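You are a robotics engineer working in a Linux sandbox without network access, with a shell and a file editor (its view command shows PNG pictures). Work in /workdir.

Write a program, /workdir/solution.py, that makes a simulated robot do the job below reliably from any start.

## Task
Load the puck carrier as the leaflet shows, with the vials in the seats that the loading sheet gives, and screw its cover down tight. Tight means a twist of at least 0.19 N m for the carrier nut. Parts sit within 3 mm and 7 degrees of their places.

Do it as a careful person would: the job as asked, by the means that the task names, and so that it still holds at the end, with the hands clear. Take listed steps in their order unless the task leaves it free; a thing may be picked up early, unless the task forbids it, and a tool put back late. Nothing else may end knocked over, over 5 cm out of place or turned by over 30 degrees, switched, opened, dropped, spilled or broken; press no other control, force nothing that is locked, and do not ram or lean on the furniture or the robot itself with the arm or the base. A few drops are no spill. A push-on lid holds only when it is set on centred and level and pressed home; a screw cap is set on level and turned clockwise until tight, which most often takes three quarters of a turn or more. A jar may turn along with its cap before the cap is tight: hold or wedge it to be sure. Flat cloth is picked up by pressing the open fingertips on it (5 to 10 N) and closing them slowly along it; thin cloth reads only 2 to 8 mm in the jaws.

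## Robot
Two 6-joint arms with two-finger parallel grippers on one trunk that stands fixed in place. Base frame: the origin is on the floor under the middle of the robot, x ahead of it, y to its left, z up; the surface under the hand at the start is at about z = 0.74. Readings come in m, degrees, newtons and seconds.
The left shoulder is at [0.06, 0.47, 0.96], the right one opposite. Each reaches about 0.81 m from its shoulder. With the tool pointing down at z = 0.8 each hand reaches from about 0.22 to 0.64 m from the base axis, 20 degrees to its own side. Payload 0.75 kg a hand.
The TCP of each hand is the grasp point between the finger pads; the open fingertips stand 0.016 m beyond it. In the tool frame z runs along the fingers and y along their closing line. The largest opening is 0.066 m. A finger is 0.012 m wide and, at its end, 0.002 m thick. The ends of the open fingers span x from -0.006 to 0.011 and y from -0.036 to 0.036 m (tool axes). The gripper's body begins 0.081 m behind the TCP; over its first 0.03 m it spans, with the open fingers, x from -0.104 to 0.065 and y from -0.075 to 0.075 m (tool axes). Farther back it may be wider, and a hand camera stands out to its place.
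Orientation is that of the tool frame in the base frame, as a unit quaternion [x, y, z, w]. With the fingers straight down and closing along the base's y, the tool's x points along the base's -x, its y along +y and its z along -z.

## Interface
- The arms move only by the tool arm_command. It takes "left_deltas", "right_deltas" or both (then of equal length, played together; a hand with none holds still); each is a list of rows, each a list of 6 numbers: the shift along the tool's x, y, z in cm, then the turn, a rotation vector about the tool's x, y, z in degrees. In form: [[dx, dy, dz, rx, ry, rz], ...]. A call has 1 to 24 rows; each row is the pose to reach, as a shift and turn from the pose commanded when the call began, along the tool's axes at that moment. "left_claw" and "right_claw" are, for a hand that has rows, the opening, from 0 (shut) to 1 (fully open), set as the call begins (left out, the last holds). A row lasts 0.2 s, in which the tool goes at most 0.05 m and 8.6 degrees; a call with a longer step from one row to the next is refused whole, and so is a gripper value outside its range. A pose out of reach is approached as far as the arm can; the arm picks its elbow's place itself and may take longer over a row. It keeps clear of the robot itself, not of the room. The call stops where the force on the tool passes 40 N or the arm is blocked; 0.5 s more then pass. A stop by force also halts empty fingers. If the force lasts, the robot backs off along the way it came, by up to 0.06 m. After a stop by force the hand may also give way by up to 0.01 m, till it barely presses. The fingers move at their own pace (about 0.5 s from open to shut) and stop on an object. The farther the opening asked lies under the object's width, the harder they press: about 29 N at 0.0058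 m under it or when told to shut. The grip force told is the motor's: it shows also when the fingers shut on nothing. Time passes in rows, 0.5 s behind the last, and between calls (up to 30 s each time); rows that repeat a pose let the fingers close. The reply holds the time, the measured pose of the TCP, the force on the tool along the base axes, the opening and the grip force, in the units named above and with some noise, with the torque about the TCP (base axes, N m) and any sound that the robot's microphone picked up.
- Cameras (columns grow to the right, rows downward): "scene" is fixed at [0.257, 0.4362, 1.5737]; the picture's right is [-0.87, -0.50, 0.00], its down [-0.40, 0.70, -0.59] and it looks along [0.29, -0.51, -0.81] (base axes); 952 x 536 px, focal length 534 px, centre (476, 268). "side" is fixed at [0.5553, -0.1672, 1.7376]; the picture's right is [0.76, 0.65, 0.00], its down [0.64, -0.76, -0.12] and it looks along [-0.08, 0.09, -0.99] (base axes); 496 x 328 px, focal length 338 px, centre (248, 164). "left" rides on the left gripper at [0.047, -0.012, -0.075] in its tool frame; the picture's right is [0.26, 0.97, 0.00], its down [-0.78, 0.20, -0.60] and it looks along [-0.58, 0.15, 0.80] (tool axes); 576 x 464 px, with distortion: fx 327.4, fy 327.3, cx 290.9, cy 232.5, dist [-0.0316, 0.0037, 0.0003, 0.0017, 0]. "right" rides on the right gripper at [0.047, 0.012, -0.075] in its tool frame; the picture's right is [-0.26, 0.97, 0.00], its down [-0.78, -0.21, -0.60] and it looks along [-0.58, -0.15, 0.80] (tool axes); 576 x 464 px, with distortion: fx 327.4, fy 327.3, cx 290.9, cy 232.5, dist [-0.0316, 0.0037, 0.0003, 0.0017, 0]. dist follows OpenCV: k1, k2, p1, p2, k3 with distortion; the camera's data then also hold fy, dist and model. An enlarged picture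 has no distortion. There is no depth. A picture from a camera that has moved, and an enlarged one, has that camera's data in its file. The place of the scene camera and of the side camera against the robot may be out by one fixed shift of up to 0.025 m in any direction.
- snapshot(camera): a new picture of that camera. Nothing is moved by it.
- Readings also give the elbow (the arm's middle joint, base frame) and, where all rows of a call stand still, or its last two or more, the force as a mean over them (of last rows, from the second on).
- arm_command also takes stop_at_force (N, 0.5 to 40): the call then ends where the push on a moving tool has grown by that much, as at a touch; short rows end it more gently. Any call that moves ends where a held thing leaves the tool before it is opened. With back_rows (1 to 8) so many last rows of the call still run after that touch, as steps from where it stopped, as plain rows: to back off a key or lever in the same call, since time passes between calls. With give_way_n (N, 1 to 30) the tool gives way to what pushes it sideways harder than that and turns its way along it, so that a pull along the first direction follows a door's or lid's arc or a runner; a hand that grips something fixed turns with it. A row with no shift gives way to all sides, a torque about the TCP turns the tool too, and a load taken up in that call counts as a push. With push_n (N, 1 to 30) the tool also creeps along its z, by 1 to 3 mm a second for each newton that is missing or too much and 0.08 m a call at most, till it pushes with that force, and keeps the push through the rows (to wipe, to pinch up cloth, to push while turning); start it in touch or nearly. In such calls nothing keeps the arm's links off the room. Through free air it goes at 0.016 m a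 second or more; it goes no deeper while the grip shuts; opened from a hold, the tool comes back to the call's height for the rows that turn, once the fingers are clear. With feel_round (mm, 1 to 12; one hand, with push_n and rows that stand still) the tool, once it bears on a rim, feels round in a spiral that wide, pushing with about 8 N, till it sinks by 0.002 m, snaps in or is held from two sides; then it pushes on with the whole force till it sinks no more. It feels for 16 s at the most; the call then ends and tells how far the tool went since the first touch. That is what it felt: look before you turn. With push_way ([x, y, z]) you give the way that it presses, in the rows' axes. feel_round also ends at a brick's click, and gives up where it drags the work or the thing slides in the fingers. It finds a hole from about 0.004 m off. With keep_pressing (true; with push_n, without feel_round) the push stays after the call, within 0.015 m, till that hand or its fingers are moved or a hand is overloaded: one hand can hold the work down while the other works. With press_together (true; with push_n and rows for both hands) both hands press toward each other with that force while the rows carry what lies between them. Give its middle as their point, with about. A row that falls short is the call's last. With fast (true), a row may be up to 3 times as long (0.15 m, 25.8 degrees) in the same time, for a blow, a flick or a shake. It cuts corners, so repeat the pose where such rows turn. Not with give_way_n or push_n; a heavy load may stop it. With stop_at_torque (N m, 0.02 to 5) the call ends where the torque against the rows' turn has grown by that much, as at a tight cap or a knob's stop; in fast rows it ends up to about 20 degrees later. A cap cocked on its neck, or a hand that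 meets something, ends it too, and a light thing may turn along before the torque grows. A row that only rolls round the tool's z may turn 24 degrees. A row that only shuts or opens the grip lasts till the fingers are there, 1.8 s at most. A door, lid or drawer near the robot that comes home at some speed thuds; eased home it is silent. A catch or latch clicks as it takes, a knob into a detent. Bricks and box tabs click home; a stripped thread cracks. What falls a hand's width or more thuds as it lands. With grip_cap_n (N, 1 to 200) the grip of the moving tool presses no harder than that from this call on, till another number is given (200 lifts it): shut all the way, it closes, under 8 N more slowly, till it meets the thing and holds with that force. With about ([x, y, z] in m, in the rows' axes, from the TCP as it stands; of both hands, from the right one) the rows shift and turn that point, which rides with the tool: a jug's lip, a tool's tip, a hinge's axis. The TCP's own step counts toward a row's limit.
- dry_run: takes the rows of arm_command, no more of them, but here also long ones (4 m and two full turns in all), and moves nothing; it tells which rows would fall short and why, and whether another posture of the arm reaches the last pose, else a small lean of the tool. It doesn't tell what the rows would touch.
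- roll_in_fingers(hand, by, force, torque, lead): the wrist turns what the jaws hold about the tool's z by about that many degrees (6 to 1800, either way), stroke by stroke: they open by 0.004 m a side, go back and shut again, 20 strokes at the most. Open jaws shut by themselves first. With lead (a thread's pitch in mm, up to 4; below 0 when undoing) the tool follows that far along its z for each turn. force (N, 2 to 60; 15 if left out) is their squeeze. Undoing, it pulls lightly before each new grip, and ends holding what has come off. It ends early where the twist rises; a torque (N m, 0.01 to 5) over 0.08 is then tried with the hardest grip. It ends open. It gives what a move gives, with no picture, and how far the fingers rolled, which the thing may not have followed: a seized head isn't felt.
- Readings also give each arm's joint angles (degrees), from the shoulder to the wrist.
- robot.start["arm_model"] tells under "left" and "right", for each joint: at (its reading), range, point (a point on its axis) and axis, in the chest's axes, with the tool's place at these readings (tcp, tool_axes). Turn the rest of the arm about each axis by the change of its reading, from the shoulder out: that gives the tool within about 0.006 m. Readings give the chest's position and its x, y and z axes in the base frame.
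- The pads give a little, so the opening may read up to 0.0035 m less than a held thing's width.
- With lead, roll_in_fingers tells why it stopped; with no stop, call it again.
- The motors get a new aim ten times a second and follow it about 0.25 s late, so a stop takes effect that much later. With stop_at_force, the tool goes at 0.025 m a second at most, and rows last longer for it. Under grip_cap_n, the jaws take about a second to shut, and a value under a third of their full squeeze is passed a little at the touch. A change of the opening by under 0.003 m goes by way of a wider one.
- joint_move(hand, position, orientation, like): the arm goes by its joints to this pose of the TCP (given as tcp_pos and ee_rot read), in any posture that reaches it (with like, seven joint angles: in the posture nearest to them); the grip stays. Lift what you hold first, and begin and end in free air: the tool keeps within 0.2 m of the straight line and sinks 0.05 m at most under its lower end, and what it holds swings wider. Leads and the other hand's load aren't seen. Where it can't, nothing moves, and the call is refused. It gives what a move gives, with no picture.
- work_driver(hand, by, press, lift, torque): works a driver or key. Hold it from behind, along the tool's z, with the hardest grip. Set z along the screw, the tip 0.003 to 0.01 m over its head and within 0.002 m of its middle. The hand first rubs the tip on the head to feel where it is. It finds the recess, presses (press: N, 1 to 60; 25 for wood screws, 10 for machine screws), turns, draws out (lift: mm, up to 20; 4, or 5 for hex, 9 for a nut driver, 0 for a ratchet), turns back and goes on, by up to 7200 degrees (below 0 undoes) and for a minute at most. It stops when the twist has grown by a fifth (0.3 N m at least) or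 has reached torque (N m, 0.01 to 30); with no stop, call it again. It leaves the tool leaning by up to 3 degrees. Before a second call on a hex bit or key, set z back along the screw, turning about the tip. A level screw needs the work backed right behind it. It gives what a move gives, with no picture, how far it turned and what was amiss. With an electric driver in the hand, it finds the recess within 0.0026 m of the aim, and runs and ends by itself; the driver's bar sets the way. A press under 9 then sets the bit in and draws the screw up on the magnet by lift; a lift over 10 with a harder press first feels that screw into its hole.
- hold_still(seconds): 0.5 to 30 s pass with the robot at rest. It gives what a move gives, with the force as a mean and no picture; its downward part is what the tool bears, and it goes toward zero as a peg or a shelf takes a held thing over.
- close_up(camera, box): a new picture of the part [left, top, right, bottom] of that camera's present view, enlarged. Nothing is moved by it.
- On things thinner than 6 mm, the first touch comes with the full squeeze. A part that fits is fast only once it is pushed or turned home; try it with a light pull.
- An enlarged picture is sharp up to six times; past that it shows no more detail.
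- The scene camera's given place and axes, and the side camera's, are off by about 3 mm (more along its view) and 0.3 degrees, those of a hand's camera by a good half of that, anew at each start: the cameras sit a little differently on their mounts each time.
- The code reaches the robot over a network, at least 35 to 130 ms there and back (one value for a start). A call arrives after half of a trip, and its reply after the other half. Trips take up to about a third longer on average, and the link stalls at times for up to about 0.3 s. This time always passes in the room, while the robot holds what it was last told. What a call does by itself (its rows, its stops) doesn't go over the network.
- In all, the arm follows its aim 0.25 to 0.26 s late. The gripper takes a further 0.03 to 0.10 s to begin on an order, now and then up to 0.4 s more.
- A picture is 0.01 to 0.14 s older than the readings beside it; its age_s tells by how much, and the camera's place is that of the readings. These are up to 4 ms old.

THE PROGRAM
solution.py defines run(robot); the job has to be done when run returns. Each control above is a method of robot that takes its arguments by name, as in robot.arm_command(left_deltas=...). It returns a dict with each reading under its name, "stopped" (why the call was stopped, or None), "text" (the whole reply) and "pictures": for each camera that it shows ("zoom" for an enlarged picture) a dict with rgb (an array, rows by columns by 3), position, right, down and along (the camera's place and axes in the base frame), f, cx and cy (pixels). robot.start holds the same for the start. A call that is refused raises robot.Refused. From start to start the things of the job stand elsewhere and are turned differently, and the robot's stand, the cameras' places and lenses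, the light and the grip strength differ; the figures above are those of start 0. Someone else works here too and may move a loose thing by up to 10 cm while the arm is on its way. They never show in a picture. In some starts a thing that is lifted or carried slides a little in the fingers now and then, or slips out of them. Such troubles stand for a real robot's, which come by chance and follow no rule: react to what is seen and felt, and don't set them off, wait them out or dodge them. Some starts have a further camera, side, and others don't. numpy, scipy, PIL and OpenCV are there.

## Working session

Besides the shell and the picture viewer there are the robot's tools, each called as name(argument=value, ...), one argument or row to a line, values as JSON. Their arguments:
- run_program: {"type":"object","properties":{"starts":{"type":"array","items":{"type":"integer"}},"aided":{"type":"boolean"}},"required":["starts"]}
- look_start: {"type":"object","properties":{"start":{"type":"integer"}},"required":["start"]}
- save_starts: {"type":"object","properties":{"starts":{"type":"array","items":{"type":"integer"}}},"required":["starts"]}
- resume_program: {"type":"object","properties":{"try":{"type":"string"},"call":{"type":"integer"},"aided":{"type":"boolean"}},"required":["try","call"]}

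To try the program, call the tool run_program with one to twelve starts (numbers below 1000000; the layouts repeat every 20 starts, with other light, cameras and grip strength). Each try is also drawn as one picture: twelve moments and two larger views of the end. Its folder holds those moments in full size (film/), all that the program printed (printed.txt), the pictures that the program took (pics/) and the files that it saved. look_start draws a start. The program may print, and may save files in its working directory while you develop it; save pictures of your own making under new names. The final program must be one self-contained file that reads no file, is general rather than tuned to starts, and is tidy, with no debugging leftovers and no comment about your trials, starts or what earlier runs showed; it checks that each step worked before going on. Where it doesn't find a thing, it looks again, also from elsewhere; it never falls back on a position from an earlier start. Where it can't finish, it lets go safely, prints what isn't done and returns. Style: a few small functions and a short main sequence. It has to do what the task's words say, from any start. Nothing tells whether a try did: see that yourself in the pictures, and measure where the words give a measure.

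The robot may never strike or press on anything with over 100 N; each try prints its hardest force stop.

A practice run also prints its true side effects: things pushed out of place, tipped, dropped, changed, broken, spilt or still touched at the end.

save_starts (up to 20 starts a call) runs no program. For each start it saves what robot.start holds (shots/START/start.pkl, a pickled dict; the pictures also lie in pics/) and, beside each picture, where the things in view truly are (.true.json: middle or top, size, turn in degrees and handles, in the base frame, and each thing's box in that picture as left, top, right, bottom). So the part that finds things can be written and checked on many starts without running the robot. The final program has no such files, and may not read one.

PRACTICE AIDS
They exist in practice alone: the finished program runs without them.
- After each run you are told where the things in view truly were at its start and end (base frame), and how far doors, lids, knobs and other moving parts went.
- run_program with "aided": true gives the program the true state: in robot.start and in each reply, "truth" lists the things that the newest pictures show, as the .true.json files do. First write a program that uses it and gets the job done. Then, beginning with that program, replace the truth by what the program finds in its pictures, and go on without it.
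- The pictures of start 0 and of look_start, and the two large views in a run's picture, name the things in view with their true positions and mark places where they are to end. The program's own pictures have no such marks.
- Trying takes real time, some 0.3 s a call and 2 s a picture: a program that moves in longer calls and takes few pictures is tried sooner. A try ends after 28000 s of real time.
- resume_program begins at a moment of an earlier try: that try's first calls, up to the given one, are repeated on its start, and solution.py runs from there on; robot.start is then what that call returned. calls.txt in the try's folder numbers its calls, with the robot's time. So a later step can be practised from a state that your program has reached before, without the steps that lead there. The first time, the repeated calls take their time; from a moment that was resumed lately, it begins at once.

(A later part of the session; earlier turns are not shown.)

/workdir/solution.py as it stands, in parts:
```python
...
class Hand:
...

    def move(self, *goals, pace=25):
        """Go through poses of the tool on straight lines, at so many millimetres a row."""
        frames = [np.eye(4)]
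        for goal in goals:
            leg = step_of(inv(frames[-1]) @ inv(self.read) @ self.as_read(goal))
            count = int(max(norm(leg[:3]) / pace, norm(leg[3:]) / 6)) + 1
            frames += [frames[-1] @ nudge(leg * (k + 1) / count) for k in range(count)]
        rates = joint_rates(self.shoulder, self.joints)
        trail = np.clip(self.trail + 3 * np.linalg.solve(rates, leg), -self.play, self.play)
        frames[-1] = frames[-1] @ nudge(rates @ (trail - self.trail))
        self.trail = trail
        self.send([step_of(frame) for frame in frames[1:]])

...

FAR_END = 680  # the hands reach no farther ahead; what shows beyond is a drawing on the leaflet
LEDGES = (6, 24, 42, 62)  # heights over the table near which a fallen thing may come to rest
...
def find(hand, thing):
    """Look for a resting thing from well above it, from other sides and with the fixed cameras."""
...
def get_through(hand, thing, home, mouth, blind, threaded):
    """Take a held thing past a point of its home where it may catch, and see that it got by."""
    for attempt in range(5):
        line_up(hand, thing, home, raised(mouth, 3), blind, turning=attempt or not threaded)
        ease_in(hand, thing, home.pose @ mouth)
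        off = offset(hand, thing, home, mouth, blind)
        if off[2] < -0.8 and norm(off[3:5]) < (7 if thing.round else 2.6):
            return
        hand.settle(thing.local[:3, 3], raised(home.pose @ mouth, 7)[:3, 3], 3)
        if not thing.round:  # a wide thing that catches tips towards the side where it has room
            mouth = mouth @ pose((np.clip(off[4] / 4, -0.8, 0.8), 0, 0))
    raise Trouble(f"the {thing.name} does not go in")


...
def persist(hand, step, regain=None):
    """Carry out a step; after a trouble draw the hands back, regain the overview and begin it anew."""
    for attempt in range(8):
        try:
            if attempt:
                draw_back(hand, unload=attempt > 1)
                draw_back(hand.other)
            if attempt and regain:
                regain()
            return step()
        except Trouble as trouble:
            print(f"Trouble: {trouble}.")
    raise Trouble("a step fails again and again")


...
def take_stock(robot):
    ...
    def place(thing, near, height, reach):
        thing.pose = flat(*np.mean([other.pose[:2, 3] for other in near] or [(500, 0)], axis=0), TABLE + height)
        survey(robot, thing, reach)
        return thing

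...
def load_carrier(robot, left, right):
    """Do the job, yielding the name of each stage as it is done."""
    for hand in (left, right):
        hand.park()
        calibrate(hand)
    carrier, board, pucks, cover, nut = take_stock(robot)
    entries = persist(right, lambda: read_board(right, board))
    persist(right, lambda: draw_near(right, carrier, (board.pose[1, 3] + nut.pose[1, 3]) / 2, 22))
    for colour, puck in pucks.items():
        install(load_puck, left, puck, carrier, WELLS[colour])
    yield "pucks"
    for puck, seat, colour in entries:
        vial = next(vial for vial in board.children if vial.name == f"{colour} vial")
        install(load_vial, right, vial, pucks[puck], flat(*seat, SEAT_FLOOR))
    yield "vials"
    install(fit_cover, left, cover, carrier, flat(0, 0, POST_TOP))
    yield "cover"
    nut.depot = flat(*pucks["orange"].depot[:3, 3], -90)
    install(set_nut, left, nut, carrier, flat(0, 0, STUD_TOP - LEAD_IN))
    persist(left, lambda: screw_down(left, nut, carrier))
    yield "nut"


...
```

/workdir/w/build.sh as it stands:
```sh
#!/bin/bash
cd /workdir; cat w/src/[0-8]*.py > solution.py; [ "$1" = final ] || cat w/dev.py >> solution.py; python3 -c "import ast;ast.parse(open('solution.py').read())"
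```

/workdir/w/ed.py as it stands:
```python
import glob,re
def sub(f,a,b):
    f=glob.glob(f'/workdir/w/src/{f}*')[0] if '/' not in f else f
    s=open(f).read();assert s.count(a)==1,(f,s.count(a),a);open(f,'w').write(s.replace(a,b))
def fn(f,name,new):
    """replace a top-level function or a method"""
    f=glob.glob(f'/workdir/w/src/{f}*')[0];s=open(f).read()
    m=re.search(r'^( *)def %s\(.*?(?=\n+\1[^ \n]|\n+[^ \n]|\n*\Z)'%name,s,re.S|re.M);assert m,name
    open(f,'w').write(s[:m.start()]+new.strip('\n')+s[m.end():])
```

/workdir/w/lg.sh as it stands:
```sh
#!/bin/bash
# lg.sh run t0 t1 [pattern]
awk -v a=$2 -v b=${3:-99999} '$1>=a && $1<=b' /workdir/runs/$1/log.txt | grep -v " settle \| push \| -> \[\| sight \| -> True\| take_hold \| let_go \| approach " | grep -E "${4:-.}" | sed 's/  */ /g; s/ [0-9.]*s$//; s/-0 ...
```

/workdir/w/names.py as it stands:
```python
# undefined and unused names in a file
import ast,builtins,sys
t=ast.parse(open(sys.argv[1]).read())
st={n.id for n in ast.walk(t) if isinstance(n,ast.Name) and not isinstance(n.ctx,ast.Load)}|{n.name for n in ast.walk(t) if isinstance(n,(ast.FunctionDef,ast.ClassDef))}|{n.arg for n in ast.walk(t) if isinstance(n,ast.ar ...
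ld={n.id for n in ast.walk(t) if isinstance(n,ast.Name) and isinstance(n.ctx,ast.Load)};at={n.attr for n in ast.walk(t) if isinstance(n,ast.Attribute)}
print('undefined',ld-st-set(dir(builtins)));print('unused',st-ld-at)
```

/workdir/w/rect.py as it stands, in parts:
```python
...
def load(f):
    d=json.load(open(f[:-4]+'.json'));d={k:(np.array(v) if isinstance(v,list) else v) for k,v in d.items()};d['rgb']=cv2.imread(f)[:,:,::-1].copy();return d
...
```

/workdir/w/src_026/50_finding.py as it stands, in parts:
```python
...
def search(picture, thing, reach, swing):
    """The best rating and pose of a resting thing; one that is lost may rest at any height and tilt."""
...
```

```bash
cd /workdir && W=150 w/lg.sh 026_start30 735 810 'locate|fit |find|approach|!!|stand_by|get_through|line_up|ease_in|-> \[' | head -90
```

```text
 735.8 locate c527 P175 carrier (20, 6) r=0.54 [352.9 5.7 757.5 -55.7 0.8] d [-0.7 -0.5 -0.1 0.8 0.3 0.6]
 735.8 fit c528 (P175) orange puck r=0.50 d [-0.1 0.2 0 0 0 0.4]
 735.8 locate c529 P176 carrier (45, 12) r=0.53 [335.7 -10.8 742.4 -57.5 1] d [3.5 -22.2 -15.5 -0.7 -0.7 -1.8]
 735.8 fit c530 (P176) orange puck r=0.57 d [0 0.2 -0.1 0.1 0 0.1]
 735.8 locate c531 P175 green vial (6, 0) r=0.70 [326.7 63.8 772.4 127.3 1.3] d [0.9 -0.1 -1.7 0.1 1.2 0]
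 735.8 fit c532 (P175,P176) green vial r=0.65 d [-0.6 0.2 2 0.3 -1.6 0]
 735.8 locate c533 P176 green vial (6, 0) r=0.65 [326.8 63.4 775 127.3 1.1] d [0.5 0 0.8 0.6 1.1 0]
 735.8 fit c534 (P175,P176) green vial r=0.65 d [-0.2 0.1 -0.6 -0.1 -1.4 0]
 735.8 find left cover
 743.1 locate c537 P177 cover (40, 12) r=0.52 [611.4 216.9 763.3 -92.7 5.3] d [14.2 10.9 4.3 4 -3.6 -2.3]
 748.6 locate c538 P178 cover (20, 6) r=0.45 [602.4 216.6 751.4 -93.9 2.8] d [10.1 2.1 -5.3 -2.1 1.8 -1.2]
 750.2 locate c539 P179 cover (20, 6) r=0.44 [606.9 219.7 757 -93.2 1.7] d [-4.9 2.5 5.3 0.9 1.5 0.6]
 751.7 locate c540 P180 cover (20, 6) r=0.50 [605.7 214.8 756 -93.2 1.5] d [4.3 -0.5 -0.9 -1.2 -1 0]
 760.9 stand_by right cover carrier [0 0 58 0 0]
 768.8 get_through left cover carrier [0 0 76.3 0 0] False
 768.8 line_up left cover carrier [0 0 79.3 0 0] False
 768.8 locate c541 P181 carrier (20, 6) r=0.20 [337.1 18.1 759.1 -57.7 2.9] d [-19.5 -4.7 1.2 -1.7 2.3 -1.9]
 768.8 locate c542 P182 carrier (45, 12) r=0.68 [376.2 -17.5 748.6 -60.9 1.4] d [31.9 7.5 -9.3 -0.7 -1.2 -5.2]
 768.8 fit c543 (P182) carrier r=0.71 d [0 0 0.1 0.1 0 -0.3]
 768.8 locate c544 P182 cover (30, 10) r=0.41 [369.2 14.4 859.4 -53.7 2.1] d [-3.5 16.9 7.9 0.6 -1.9 1.7]
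 768.8 fit c545 (P182) cover r=0.41 d [0 -0.1 0 0 0 0]
 768.8 locate c546 P182 cover (30, 10) r=0.21 [375.5 20.2 857 -53.6 6.4] d [-4.7 25.3 4.5 2.4 -4.4 1.7]
 768.8 fit c547 (P182) cover r=0.22 d [0 0.4 0.2 0.8 0.1 -0.2]
 768.8 locate c548 P182 cover (30, 10) r=0.38 [376.5 18.7 854.8 -62.3 6.8] d [-3 25.3 3.9 0.1 3.2 -6.6]
 768.8 fit c549 (P182) cover r=0.38 d [-0.4 -0.7 0.5 0.2 1.5 2.5]
 768.8 locate c550 P182 cover (30, 10) r=0.13 [331.3 -1.3 850 -59.8 19] d [-9.6 -23.3 -5.7 3.5 -1.3 -4.5]
 768.8 fit c551 (P182) cover r=0.13 d [0.2 0.2 0.2 0.8 -0.1 -0.2]
 768.8 locate c552 P182 cover (30, 10) r=0.15 [369.6 -0.7 853.6 -48.3 21.5] d [7.9 8.6 -0.5 3.8 -1.4 7.2]
 768.8 fit c553 (P182) cover r=0.15 d [0 0 0.2 -0.1 0.1 -0.2]
 778 locate c554 P183 carrier (20, 6) r=0.46 [351.3 3.7 739.2 -57.4 2.1] d [0.3 -1.1 -18.7 0.2 2.1 -1.7]
 778 fit c555 (P183) carrier r=0.56 d [0 0 0 0.1 -0.1 -0.3]
 778 locate c556 P184 carrier (45, 12) r=0.68 [377 -17.5 749 -61 1.3] d [27.9 10.7 9.8 -0.6 -1.2 -3.4]
 778 fit c557 (P184) carrier r=0.71 d [0 0 0 0.1 -0.1 -0.3]
 778 locate c558 P183 cover (6, 10) r=0.24 [345.2 9.8 841.1 -59.3 1.4] d [-8.8 -2.9 4.3 0.9 0.7 -3]
 778 fit c559 (P183,P184) cover r=0.15 d [-1.8 -0.5 0.6 -3.1 -0.3 0.5]
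 778 locate c560 P184 cover (6, 10) r=0.19 [358 -0.4 834.2 -52.2 3.9] d [6.6 2.1 -3.1 -2.7 -0.3 4.1]
 778 fit c561 (P183,P184) cover r=0.16 d [-0.2 -0.8 0.1 -0.1 0.2 0.9]
 778 locate c562 P183 cover (6, 10) r=0.19 [349.4 7.1 836.4 -48.2 6.6] d [-4.9 -0.9 -2.2 -4.4 -2.7 8]
 778 fit c563 (P183,P184) cover r=0.14 d [0.1 -0.6 -0.2 0.1 -0.1 -1.3]
 778 locate c564 P184 cover (6, 10) r=0.23 [350.3 -1 838.4 -57.6 11.1] d [2.1 -4.7 0.8 1.3 3.1 -1.3]
 778 fit c565 (P183,P184) cover r=0.17 d [0 -0.9 0.5 -0.3 -0.3 -0.5]
 778 locate c566 P183 cover (6, 10) r=0.19 [358.9 10.9 838 -45.2 13.6] d [-1.3 9 2.1 1 -1.7 10.8]
 778 fit c567 (P183,P184) cover r=0.15 d [0.6 0.2 0 0.9 0.6 0]
 778 locate c568 P184 cover (6, 10) r=0.17 [357.4 -1.9 835.2 -63 13.7] d [7.7 0.7 -2.8 -3 -1.5 -6.5]
 778 fit c569 (P183,P184) cover r=0.14 d [0 0.2 -0.2 0 -0.4 -0.4]
 778 locate c570 P183 cover (6, 10) r=0.18 [344.9 -2.7 838.1 -70 17.8] d [-0.1 -10.1 -0.4 3.8 -0.1 -13.1]
 778 fit c571 (P183,P184) cover r=0.15 d [0.9 -0.9 -0.1 -1.9 0.2 -0.3]
 778 locate c572 P184 cover (6, 10) r=0.24 [348.7 -2.6 839.4 -59 16.3] d [1.4 -6.9 1.4 -2.2 -1.9 -2.6]
 778 fit c573 (P183,P184) cover r=0.18 d [0 0.3 -0.1 0.1 -0.1 -0.2]
 778 locate c574 P183 cover (6, 10) r=0.19 [357 13 836.6 -45.8 20.8] d [-3.3 8.6 2.7 1.1 1.2 9.8]
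 778 fit c575 (P183,P184) cover r=0.12 d [0.4 0.5 -0.3 2.7 0.6 -0.1]
 778 locate c576 P184 cover (6, 10) r=0.18 [359 -2.6 835.1 -67.6 22.9] d [9.2 1.7 -4 -3.7 -0.8 -10.4]
 778 fit c577 (P183,P184) cover r=0.12 d [-0.5 0.1 -0.5 0.7 -0.1 0.8]
 778 stand_by right cover carrier [0 0 79.3 0 0] 1
 790.9 locate c578 P185 carrier (20, 6) r=0.46 [350.6 1.5 739 -57.5 0.2] d [-2.2 -1.6 -0.2 -0.1 0.3 0.1]
 790.9 fit c579 (P185) carrier r=0.55 d [0 0 0 0.1 0 -0.2]
 790.9 locate c580 P186 carrier (45, 12) r=0.66 [374.4 -12.9 743.5 -59.3 2.6] d [24.5 12.5 4.4 -2.3 -1.3 -1.6]
 790.9 fit c581 (P186) carrier r=0.72 d [0 0 0 0.1 0 -0.3]
 790.9 locate c582 P185 cover (6, 10) r=0.22 [346.9 5.8 836.3 -58 4.5] d [-4.7 -3.8 -0.7 -2.2 -1.4 -1.7]
 790.9 fit c583 (P185,P186) cover r=0.15 d [-0.1 0.1 0 -1.5 -0.4 1]
 790.9 locate c584 P186 cover (6, 10) r=0.19 [359 -4 834.8 -53 4.9] d [10.1 0.9 -2.7 -3.8 -0.1 3.3]
 790.9 fit c585 (P185,P186) cover r=0.15 d [0.9 -0.5 0.2 0.2 1.1 2.1]
 790.9 locate c586 P185 cover (6, 10) r=0.19 [352.5 -0.1 840.3 -58.9 8.2] d [2.2 -2.4 2.7 3.3 -0.1 -2.5]
 790.9 fit c587 (P185,P186) cover r=0.14 d [-0.2 0.2 0.1 -1.8 0.5 1]
 790.9 locate c588 P186 cover (6, 10) r=0.16 [358.9 -3.4 834.5 -50.7 7.6] d [9.3 1.1 -2.1 -1.6 -0.4 5.5]
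 790.9 fit c589 (P185,P186) cover r=0.16 d [0.3 -0.6 0.6 0.5 -0.3 -1.5]
 790.9 locate c590 P185 cover (6, 10) r=0.19 [358.2 11.4 837.2 -48.9 14.2] d [-2.3 8.7 1.5 2.8 -1.9 7.2]
 790.9 fit c591 (P185,P186) cover r=0.13 d [-0.5 0.1 0.8 1.2 0.4 0]
 790.9 locate c592 P186 cover (6, 10) r=0.17 [359.4 -2.8 834.3 -66.7 13] d [9.3 1.9 -4 -2.2 -0.7 -10.1]
 790.9 fit c593 (P185,P186) cover r=0.14 d [-0.5 -0.6 0.1 -1.1 0.5 -0.2]
 790.9 locate c594 P185 cover (6, 10) r=0.16 [346.2 -2.4 836.6 -70.4 16.7] d [0.8 -8.9 -1.7 4.6 -1.1 -13.5]
 790.9 fit c595 (P185,P186) cover r=0.14 d [0.1 -0.2 0.1 0 0 0.3]
 790.9 locate c596 P186 cover (6, 10) r=0.21 [359.7 9.7 839 -59 22] d [-2.3 9.1 -0.2 -1.3 4.1 -2.5]
 790.9 fit c597 (P185,P186) cover r=0.14 d [-0.1 0.7 -0.4 0.1 0.2 0]
 790.9 locate c598 P185 cover (6, 10) r=0.18 [359.1 10 832.4 -44.7 22.4] d [-1.5 8.7 -2.5 6.1 -0.1 10.7]
 790.9 fit c599 (P185,P186) cover r=0.12 d [0.5 0 -1.1 -0.3 -0.4 0]
 790.9 locate c600 P186 cover (6, 10) r=0.11 [347.9 -1.4 831.3 -51.3 22.9] d [1.1 -6.9 -5 3.9 -0.7 4.6]
 790.9 fit c601 (P185,P186) cover r=0.12 d [-1 -0.9 0 -1 -0.1 -0.5]
 790.9 stand_by right cover carrier [0 0 79.3 0 0] 2
 803.5 locate c602 P187 carrier (20, 6) r=0.45 [350 1.4 739.3 -57.6 0] d [-0.6 -0.4 0.3 -0.1 0.1 0.2]
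 803.5 fit c603 (P187) carrier r=0.54 d [0 0 0 0.1 -0.1 -0.2]
 803.5 locate c604 P188 carrier (45, 12) r=0.64 [372.7 -5.5 745.6 -58.1 2.4] d [17.9 15.6 6.2 -2.3 -0.8 -0.3]
 803.5 fit c605 (P188) carrier r=0.75 d [0 0 0 0.1 0 -0.3]
 803.5 locate c606 P187 cover (6, 10) r=0.22 [346.2 6.2 836.9 -58.7 3.8] d [-5.4 -4.1 -0.1 -1.4 -1.1 -2.4]
 803.5 fit c607 (P187,P188) cover r=0.15 d [0.5 0.3 -1 1.1 -0.8 0.5]
 803.5 locate c608 P188 cover (6, 10) r=0.12 [351 9.1 837.2 -60.3 3] d [-5.2 1.5 0.2 1.8 -0.4 -3.9]
 803.5 fit c609 (P187,P188) cover r=0.13 d [1.1 1.3 -0.2 0.5 0 0.4]
 803.5 locate c610 P187 cover (6, 10) r=0.19 [348.2 5.6 834.6 -50.5 5.9] d [-4 -2.7 -3.8 -0.4 -1.8 5.8]
 803.5 fit c611 (P187,P188) cover r=0.13 d [1.2 0.2 -0.7 2.3 -0.2 0.1]
 803.5 locate c612 P188 cover (6, 10) r=0.19 [345.8 -3.2 838.7 -63.5 8.9] d [1.3 -9.6 1 6 -0.6 -7.1]
```

```bash
cd /workdir && python3 w/tq.py 026_start36 026_start38 | cut -c1-200; cat w/tq.py; for s in 36 37 38 34; do echo == $s; awk '/screw_down/{f=1} f' runs/026_start$s/log.txt | grep -E 'locate .* carrier|TEXT' | sed 's/  */ /g' | cut -c1-210 | tail -7; done
```

```text
== 026_start36 run 0.10 open 0.02 back -0.03 open -0.05 open -0.02 open -0.06 open -0.02 back -0.02
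 g33 w23.7 run 0.09 open 0.00 back 0.01
 g33 w23.8 run 0.05 open 0.03 back -0.04
 g33 w24.0 run 0.05 open 0.03 back -0.04
 g33 w23.4 run 0.07 open 0.01 back -0.04
 g33 w23.2 run 0.06 open 0.07 back -0.01
 g33 w23.6 run 0.05 open 0.06 back 0.00
 g33 w23.3 run 0.03 open 0.04 back -0.02
 g33 w23.3 run! -0.23 0.28 0.29 open 0.02 open 0.01 open 0.00 open 0.03
== 026_start38 run 0.07 open 0.03 back -0.05 open -0.01 open 0.01 open -0.03 open -0.03 back -0.03
 g26 w23.4 run 0.04 open 0.06 back -0.01
 g26 w23.6 run 0.07 open 0.03 back -0.06
 g26 w23.8 run 0.09 open 0.04 back 0.00
 g26 w23.7 run 0.04 open 0.04 back -0.03
 g26 w23.7 run 0.07 open 0.03 back -0.06
 g26 w23.9 run 0.01 open 0.04 back 0.00
 g26 w23.6 run 0.09 open 0.01 back -0.03
 g26 w23.9 run! -0.18 0.21 0.29 0.27 0.23 0.21 0.24 0.24 open 0.04 back -0.06
 g26 w23.8 run! -0.21 0.21 0.14 0.17 0.27 0.40 open 0.02 open 0.01 open 0.04 open 0.03
import pickle,sys,numpy as np
for run in sys.argv[1:]:
    c=pickle.load(open(f'runs/{run}/calls.pkl','rb'))
    I=[i for i,(n,k,r) in enumerate(c) if 'stop_at_torque' in k]
    if not I: continue
    print('\n==',run,end='')
    for n,k,r in c[I[0]:]:
        if n!='arm_command' or 'left_deltas' not in k: continue
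        d=np.array(k['left_deltas']);m=r['left_moment'][2]
        if k.get('left_claw')==0: print('\n g%.0f w%.1f'%(r['left_gripper_force'],r['left_gripper_width']*1e3),end='')
        elif 'stop_at_torque' in k: print(' run%s %.2f'%('!'*bool(r['stopped']),m),end='')
        elif abs(d[-1,5]-4)<.01: print(' %.2f'%m,end='')
        elif d[0,5]<-5: print(' back %.2f'%m,end='')
        elif 'left_claw' in k: print(' open %.2f'%m,end='')
== 36
 932.3 locate c624 P196 carrier (20, 6) r=0.46 [331.7 26.5 740.2 -108.3 0.1] d [1.1 -0.2 0.6 -0.0 0.0 -0.2] 1.5s
 932.3 locate c626 P197 carrier (45, 12) r=0.54 [328.2 20.5 740.2 -105.7 0.6] d [6.9 -1.6 -0.2 -0.0 -0.4 2.5] 0.6s
 949.6 locate c632 P198 carrier (20, 6) r=0.48 [332.2 27.1 739.9 -108.2 0.3] d [-0.6 0.2 -0.4 0.2 0.1 0.0] 1.2s
 949.6 locate c634 P199 carrier (45, 12) r=0.57 [328.2 20.6 740.1 -105.7 0.6] d [7.4 -1.4 -0.0 0.1 -0.5 2.6] 0.5s
 958.1 TEXT arm_command stopped in row 14 (left hand): the torque grew by the amount asked; the commanded pose is now the measured one ['stopped in row 14 (left hand): the torque grew by the amount asked; the c
 963.9 locate c640 P200 carrier (20, 6) r=0.48 [333.2 26.3 740.8 -107.4 0.9] d [0.4 1.5 0.7 0.7 -0.5 0.9] 1.4s
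 963.9 locate c642 P201 carrier (45, 12) r=0.57 [328.3 20.8 740.0 -105.7 0.5] d [7.6 -1.3 -1.1 0.3 -0.5 1.8] 0.6s
== 37
 964.0 locate c638 P205 carrier (45, 12) r=0.53 [325.6 3.4 736.9 -126.4 0.2] d [-3.5 7.0 -3.4 -0.2 0.2 1.0] 0.5s
 972.4 TEXT arm_command stopped in row 17 (left hand): the torque grew by the amount asked; the commanded pose is now the measured one ['stopped in row 17 (left hand): the torque grew by the amount asked; the c
 981.1 locate c644 P206 carrier (20, 6) r=0.43 [317.7 5.8 739.5 -127.8 0.3] d [-0.7 -0.8 -0.8 -0.3 0.3 -0.3] 1.4s
 981.1 locate c646 P207 carrier (45, 12) r=0.54 [325.6 3.4 736.9 -126.4 0.2] d [-3.8 6.9 -2.9 -0.2 0.1 1.1] 0.6s
 986.8 TEXT arm_command stopped in row 3 (left hand): the torque grew by the amount asked; the commanded pose is now the measured one ['stopped in row 3 (left hand): the torque grew by the amount asked; the com
 996.3 locate c652 P208 carrier (20, 6) r=0.54 [318.2 4.3 740.0 -127.3 0.5] d [-0.0 0.5 0.2 0.4 -0.2 0.1] 0.4s
 996.3 locate c654 P209 carrier (45, 12) r=0.58 [325.5 3.3 737.0 -126.4 0.2] d [-3.5 7.1 -3.1 -0.2 -0.0 0.9] 0.5s
== 38
 934.3 locate c633 P198 carrier (45, 12) r=0.49 [329.3 2.0 734.3 -140.0 1.4] d [6.9 24.6 -7.7 -0.2 -1.2 -8.1] 3.0s
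 952.2 TEXT arm_command stopped in row 16 (left hand): the torque grew by the amount asked; the commanded pose is now the measured one ['stopped in row 16 (left hand): the torque grew by the amount asked; the c
 961.4 locate c639 P199 carrier (20, 6) r=0.44 [315.7 24.0 742.0 -131.9 0.2] d [-0.4 -0.2 -0.0 0.1 0.1 -0.1] 1.4s
 961.4 locate c641 P200 carrier (45, 12) r=0.49 [329.3 2.0 734.4 -140.0 1.4] d [7.3 24.7 -7.8 -0.2 -1.3 -8.2] 2.7s
 972.9 TEXT arm_command stopped in row 3 (left hand): the torque grew by the amount asked; the commanded pose is now the measured one ['stopped in row 3 (left hand): the torque grew by the amount asked; the com
 981.0 locate c647 P201 carrier (20, 6) r=0.56 [315.2 23.7 742.2 -131.8 0.2] d [0.6 -0.2 0.1 0.1 -0.1 -0.1] 0.4s
 981.0 locate c649 P202 carrier (45, 12) r=0.53 [329.3 1.9 734.5 -140.0 1.4] d [7.4 25.1 -7.9 -0.0 -1.4 -8.2] 2.9s
== 34
 885.9 locate c600 P189 carrier (20, 6) r=0.52 [312.7 24.0 741.0 -72.8 0.2] d [-0.8 0.4 -0.3 0.1 0.3 -0.2] 1.3s
 885.9 locate c602 P190 carrier (45, 12) r=0.56 [320.5 4.8 732.7 -75.2 1.0] d [20.2 2.0 -8.6 0.9 -0.5 -2.4] 2.6s
 903.6 locate c608 P191 carrier (20, 6) r=0.52 [312.7 23.0 740.9 -72.6 0.1] d [0.6 -0.1 -0.4 0.1 -0.1 0.1] 1.4s
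 903.6 locate c610 P192 carrier (45, 12) r=0.55 [320.8 5.5 732.2 -75.1 1.0] d [19.1 2.6 -9.0 1.0 -0.4 -2.4] 3.0s
 915.2 TEXT arm_command stopped in row 16 (left hand): the torque grew by the amount asked; the commanded pose is now the measured one ['stopped in row 16 (left hand): the torque grew by the amount asked; the c
 924.3 locate c616 P193 carrier (20, 6) r=0.43 [313.1 23.1 742.1 -72.6 1.3] d [0.0 0.5 1.0 -0.3 -1.2 0.0] 1.4s
 924.3 locate c618 P194 carrier (45, 12) r=0.60 [320.4 4.8 732.8 -75.2 1.1] d [22.1 0.8 -9.4 0.9 -0.7 -2.7] 0.6s
```

```bash
cd /workdir && cat > w/t21.py <<'EOF'
import pickle,glob,numpy as np
from scipy.spatial.transform import Rotation as R
S=[];A=[];F=[]
for f in sorted(glob.glob('runs/0[12][3-9]_*/calls.pkl')):
    for n,k,r in pickle.load(open(f,'rb')):
        if n!='arm_command': continue
        h='left' if 'left_deltas' in k else 'right'
        d=np.r_[np.zeros((1,6)),np.array(k[h+'_deltas'])]
        s=np.linalg.norm(np.diff(d[:,:3],axis=0),axis=1).max()
        q=R.from_rotvec(d[:,3:],degrees=True);v=(q[:-1].inv()*q[1:]).as_rotvec(degrees=True)
        a=np.linalg.norm(v,axis=1).max() if abs(v[:,:2]).max()>1e-6 else 0
        S.append((s,f[5:17]));A.append((a,f[5:17]));F.append((np.linalg.norm(r[h+'_wrist_force']),f[5:17],r['clock']))
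print(len(S));print(sorted(S)[-5:]);print(sorted(A)[-8:]);print([x for x in sorted(F) if x[1].startswith('026')][-12:])
EOF
python3 w/t21.py; awk 'length>120' w/src/*.py | head; df -h /workdir | tail -1; du -sh runs
```

```text
24256
[(np.float64(4.550980475666328), '019_start16/'), (np.float64(4.554391115032677), '026_start36/'), (np.float64(4.557672720971954), '016_start9/c'), (np.float64(4.558659784066183), '018_start7/c'), (np.float64(4.561945692190716), '016_start12/')]
[(np.float64(6.714254045835132), '017_start10/'), (np.float64(6.727739805384533), '018_start16/'), (np.float64(6.755493119099068), '023_start3/c'), (np.float64(6.811839780220152), '024_start3/c'), (np.float64(6.897395830343355), '018_start21/'), (np.float64(6.953844569091748), '017_start10/'), (np.float64(6.973210963781933), '013_start0/c'), (np.float64(6.978244172913653), '013_start1/c')]
[(np.float64(16.555663683464942), '026_start31/', 269.9), (np.float64(16.611140839809888), '026_start34/', 763.5), (np.float64(16.688019654830228), '026_start32/', 728.3), (np.float64(16.737084572887834), '026_start39/', 210.6), (np.float64(17.109646401956997), '026_start39/', 196.1), (np.float64(18.614241859393577), '026_start34/', 214.1), (np.float64(18.958111720316452), '026_start35/', 213.9), (np.float64(19.325113195011305), '026_start39/', 145.1), (np.float64(19.620397549489155), '026_start33/', 205.0), (np.float64(19.667740083700515), '026_start30/', 281.2), (np.float64(20.70120769423852), '026_start34/', 154.3), (np.float64(33.72669565789094), '026_start32/', 734.0)]
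/dev/vda        252G   12G   70G  15% /
10G	runs
```

```bash
cd /workdir && W=170 w/lg.sh 026_start32 700 742 'steer|claw|get_through|ease_in|move|leave'; grep -n -- '-> \[' runs/026_start32/log.txt | awk -F: '$2+0>700 && $2+0<745' | sed 's/  */ /g'; cat > w/t22.py <<'EOF'
import pickle,glob,numpy as np
np.set_printoptions(precision=2,suppress=True)
for f in ['runs/026_start36/calls.pkl']:
    for n,k,r in pickle.load(open(f,'rb')):
        if n!='arm_command': continue
        h='left' if 'left_deltas' in k else 'right'
        d=np.r_[np.zeros((1,6)),np.array(k[h+'_deltas'])]
        s=np.linalg.norm(np.diff(d[:,:3],axis=0),axis=1)
        if s.max()>4.3: print(r['clock'],h,s)
EOF
python3 w/t22.py
```

```text
 700 move left [597.2 223.1 885 93.9 160.3] [322.5 3.2 885 80 159.7] [322.5 3.2 848.3 80 159.7]
 704.7 get_through left cover carrier [0 0 76.3 0 0] False
 704.7 move left [316.9 12.4 834.6 75.8 159.9]
 710.1 steer [-4 0.1 -7.2] left [2.2 0.6 0.5] F [0.8 -1.2 0.5] w 55.5 pl 31 67 34
 710.8 steer [2.2 0.6 0] left [1.3 -2 2.5] F [-2.1 2.2 -0.3] w 55.5 pl 31 67 36
 711.6 steer [1.3 -2 3] left [-0.3 0.5 0.4] F [-1.3 2.3 -0.8] w 55.5 pl 31 67 36
 715.4 steer [-0.7 0 0] left [-0.9 -0.6 -0.1] F [-1.6 2.8 -0.9] w 55.5 pl 33 67 36
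 716.1 steer [-0.9 -0.6 -0.1] left [-0.2 0 -0.8] F [2.7 -2.8 -1.6] w 55.5 pl 33 67 37
 716.1 ease_in left cover [316.7 11.7 813.6 -104.3 0.1]
 716.9 steer [-0.2 0 -3.5] left [0.3 0.1 -0.6] F [0 -0.8 -0.1] w 55.5 pl 33 67 37
 717.6 steer [0.3 0.1 -3.5] left [0.6 0.5 -1.3] F [0.2 0 0.1] w 55.5 pl 34 67 37
 718.4 steer [0.6 0.5 -3.5] left [-0.8 -0.5 0.3] F [0.3 -0.7 1] w 55.5 pl 34 67 37
 718.4 get_through left cover carrier [0 0 68 0 0] False
 724.5 steer [-0.6 -1.3 2] left [-0.7 -1.2 1.2] F [-2.2 3.8 -0.3] w 55.5 pl 34 67 38
 725.2 steer [-0.7 -1.2 0] left [-0.1 -0.1 0.8] F [-2.6 4.8 0.2] w 55.5 pl 34 67 38
 726 steer [-0.1 -0.1 2] left [-0.2 -0.1 -0.3] F [-1.9 3.8 -1.1] w 55.5 pl 34 67 38
 726 ease_in left cover [317 11.2 807.1 -104.3 0.2]
 726.8 steer [-0.2 -0.1 -3.5] left [-0.7 -0.2 -1.9] F [-0.8 2.2 0.9] w 55.5 pl 34 67 40
 727.5 steer [-0.7 -0.2 -3.5] left [-0.6 -0.1 -0.6] F [-0.6 5.1 5.6] w 55.5 pl 34 67 40
 728.3 steer [-0.6 -0.1 -3.5] left [-0.7 -0.1 -3] F [-1 8.2 14.5] w 55.5 pl 34 67 40
 729.1 steer [-0.7 -0.1 -1] left [-0.7 -0.2 -0.7] F [-2.3 7.9 8.8] w 55.5 pl 34 67 40
 729.8 steer [-0.7 -0.2 -1] left [-0.8 -0.3 0.9] F [-0.5 6.9 8.8] w 55.5 pl 34 67 40
 734 steer [-0.8 0.6 -14.2] left [-1.4 0.8 -12.9] F [-5.7 16.6 28.8] w 55.5 pl 34 67 40
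 734.8 leave left cover carrier [0 0 58 0 0]
 735.7 claw call#615 62.5 -> 62.9 0.1
 737.9 steer [0 0 45] left [-0.8 3.2 2] F [0 0.5 -2] w 62.9 pl 34 67 40
 738.7 claw call#617 66 -> 65.5 0
 738.7 move left [313.9 6.9 885 76.5 161.2] [469.3 240.3 885 150.7 175] [469.3 240.3 880.7 150.7 175]
1380: 704.7 -> [7.0 5.5 15.0 0.6 -0.2 4.4]
1397: 711.6 -> [-0.2 0.6 -0.0 -1.0 0.5 0.0]
1416: 718.4 -> [-0.4 0.4 -6.3 0.2 0.3 -0.2]
1430: 718.4 -> [-1.4 0.2 -2.0 -0.4 0.4 0.1]
1452: 729.8 -> [0.4 0.9 -1.8 -0.2 -2.1 0.8]
482.2 right [4.55]
537.4 right [1.97 1.97 2.48 2.48 2.48 2.48 2.48 2.48 2.48 2.48 2.48 2.48 2.48 2.48
 2.48 2.48 2.48 2.48 2.48 2.48 2.38 2.38 4.37]
588.3 right [2.04 2.04 2.44 2.44 2.44 2.44 2.44 2.44 2.44 2.44 2.44 2.44 2.44 2.44
 2.44 2.44 2.44 2.44 2.38 2.38 4.38]
643.4 right [1.77 1.77 2.46 2.46 2.46 2.46 2.46 2.46 2.46 2.46 2.46 2.46 2.46 2.46
 2.46 2.46 2.46 2.4  2.4  4.43]
```

```bash
cd /workdir && cat > w/t23.py <<'EOF'
import re,glob,numpy as np,collections
D=collections.defaultdict(list)
for f in sorted(glob.glob('runs/0*/log.txt')):
    if f[5:8] not in('018','019','023','026') and f[5:8]<'027': continue
    L=open(f).read().split('\n');cur=None
    for i,l in enumerate(L):
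        m=re.search(r'get_through \w+ (.*?) (?:carrier|\w+ puck) \[\S+ \S+ (\S+)',l)
        if m: cur=(m[1].split()[-1],m[2])
        if ' ease_in ' in l:
            F=0;j=i+1
            while ' steer ' in L[j]: F=np.linalg.norm(np.array(re.search(r'F \[(.*?)\]',L[j])[1].split(),float));j+=1
            while j<len(L) and '-> [' not in L[j] and '!!' not in L[j]: j+=1
            if j>=len(L) or '!!' in L[j]: continue
            o=np.array(re.search(r'\[(.*?)\]',L[j])[1].split(),float);t=np.hypot(*o[3:5])
            ok=o[2]<-.8 and t<(7 if cur[0] in('vial','nut') else 2.6)
            nx=next((x for x in L[j:j+4] if ' steer ' in x),'') if ' push ' in L[j+1] else ''
            D[cur].append((ok,round(o[2],1),round(t,1),round(F,1),f[5:16]+l[:7],re.sub(r'.*left (\[.*?\]) F (\[.*?\]).*',r'\1\2',nx)))
for k,v in D.items():
    P=[x for x in v if x[0]];print(k,len(v),'passed',len(P),'z',np.percentile([x[1] for x in P],[5,50,95]),'F',np.percentile([x[3] for x in P],[50,90,100]))
    for x in v:
        if x[0] and (x[3]>9 or x[1]>-2.2): print('    ',*x)
EOF
python3 w/t23.py
```

```text
Traceback (most recent call last):
  File "/workdir/w/t23.py", line 15, in <module>
    ok=o[2]<-.8 and t<(7 if cur[0] in('vial','nut') else 2.6)
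                            ~~~^^^
TypeError: 'NoneType' object is not subscriptable
```

```bash
cd /workdir && sed -i "s/if ' ease_in ' in l:/if ' ease_in ' in l and cur:/" w/t23.py && python3 w/t23.py
```

```text
('puck', '70.0') 24 passed 24 z [-6.74  -4.55  -3.715] F [1.55 2.47 5.  ]
('puck', '58.0') 24 passed 24 z [-6.855 -4.7   -3.915] F [1.6  3.33 4.5 ]
('puck', '16.0') 31 passed 24 z [-6.125 -4.4   -1.505] F [ 4.15 10.98 15.4 ]
     True -3.0 0.9 9.6 023_start5/ 348.7  [0.3 3.7 -5.9][-0.4 -1.9 12.4]
     True -2.1 1.9 11.1 026_start30 274.0  [-0.8 0.9 -5.8][-4.0 7.1 17.9]
     True -5.4 2.1 10.7 026_start31 257.4  [-0.2 -0.1 -2.2][-3.9 13.2 9.2]
     True -4.9 1.5 9.7 026_start32 227.7  [-0.3 0.6 -6.5][-3.8 7.3 12.6]
     True -1.3 1.6 15.4 026_start33 197.8  [1.2 -2.0 -5.1][0.4 5.6 18.8]
     True -5.7 1.8 13.3 026_start34 209.6  [-0.6 -0.5 -5.4][-8.0 14.0 9.3]
     True -1.4 1.2 1.7 026_start38 221.8  [-0.7 1.6 -6.3][0.1 0.8 12.9]
('vial', '22.0') 108 passed 108 z [-6.965 -4.55  -3.3  ] F [1.6  4.13 6.9 ]
('cover', '76.3') 12 passed 12 z [-7.115 -5.4   -3.555] F [0.95 1.87 2.1 ]
('cover', '68.0') 13 passed 12 z [-6.8  -5.85 -3.23] F [ 1.8   3.78 11.2 ]
     True -1.8 2.1 11.2 026_start32 726.0  [-1.4 0.8 -12.9][-5.7 16.6 28.8]
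('nut', '76.3') 10 passed 10 z [-4.91 -4.7  -3.89] F [4.5  5.35 5.8 ]
```

```bash
cd /workdir && cat > w/e33.py <<'EOF'
exec(open('w/ed.py').read())
sub('40','def move(self, *goals, pace=25):','def move(self, *goals, pace=23):')
sub('60','if off[2] < -0.8 and norm(off[3:5])','if off[2] < (-2.5 if hand.force > 10 else -0.8) and norm(off[3:5])')
sub('80','''        except Trouble as trouble:
            print(f"Trouble''','''        except (Trouble, hand.robot.Refused) as trouble:
            print(f"Trouble''')
sub('80','''    yield "vials"
''','''    yield "vials"
    persist(left, lambda: find(left, carrier))
''')
sub('80','or [(500, 0)], axis=0)','or [STRAIGHT_AHEAD], axis=0)')
sub('50','''FAR_END = 680 ''','''STRAIGHT_AHEAD = (500, 0)  # the middle of the first search, which covers the whole table
FAR_END = 680 ''')
EOF
python3 w/e33.py && w/build.sh && python3 w/names.py solution.py
```

```text
undefined set()
unused {'_restore', 'kw', '_', '__getattr__'}
```

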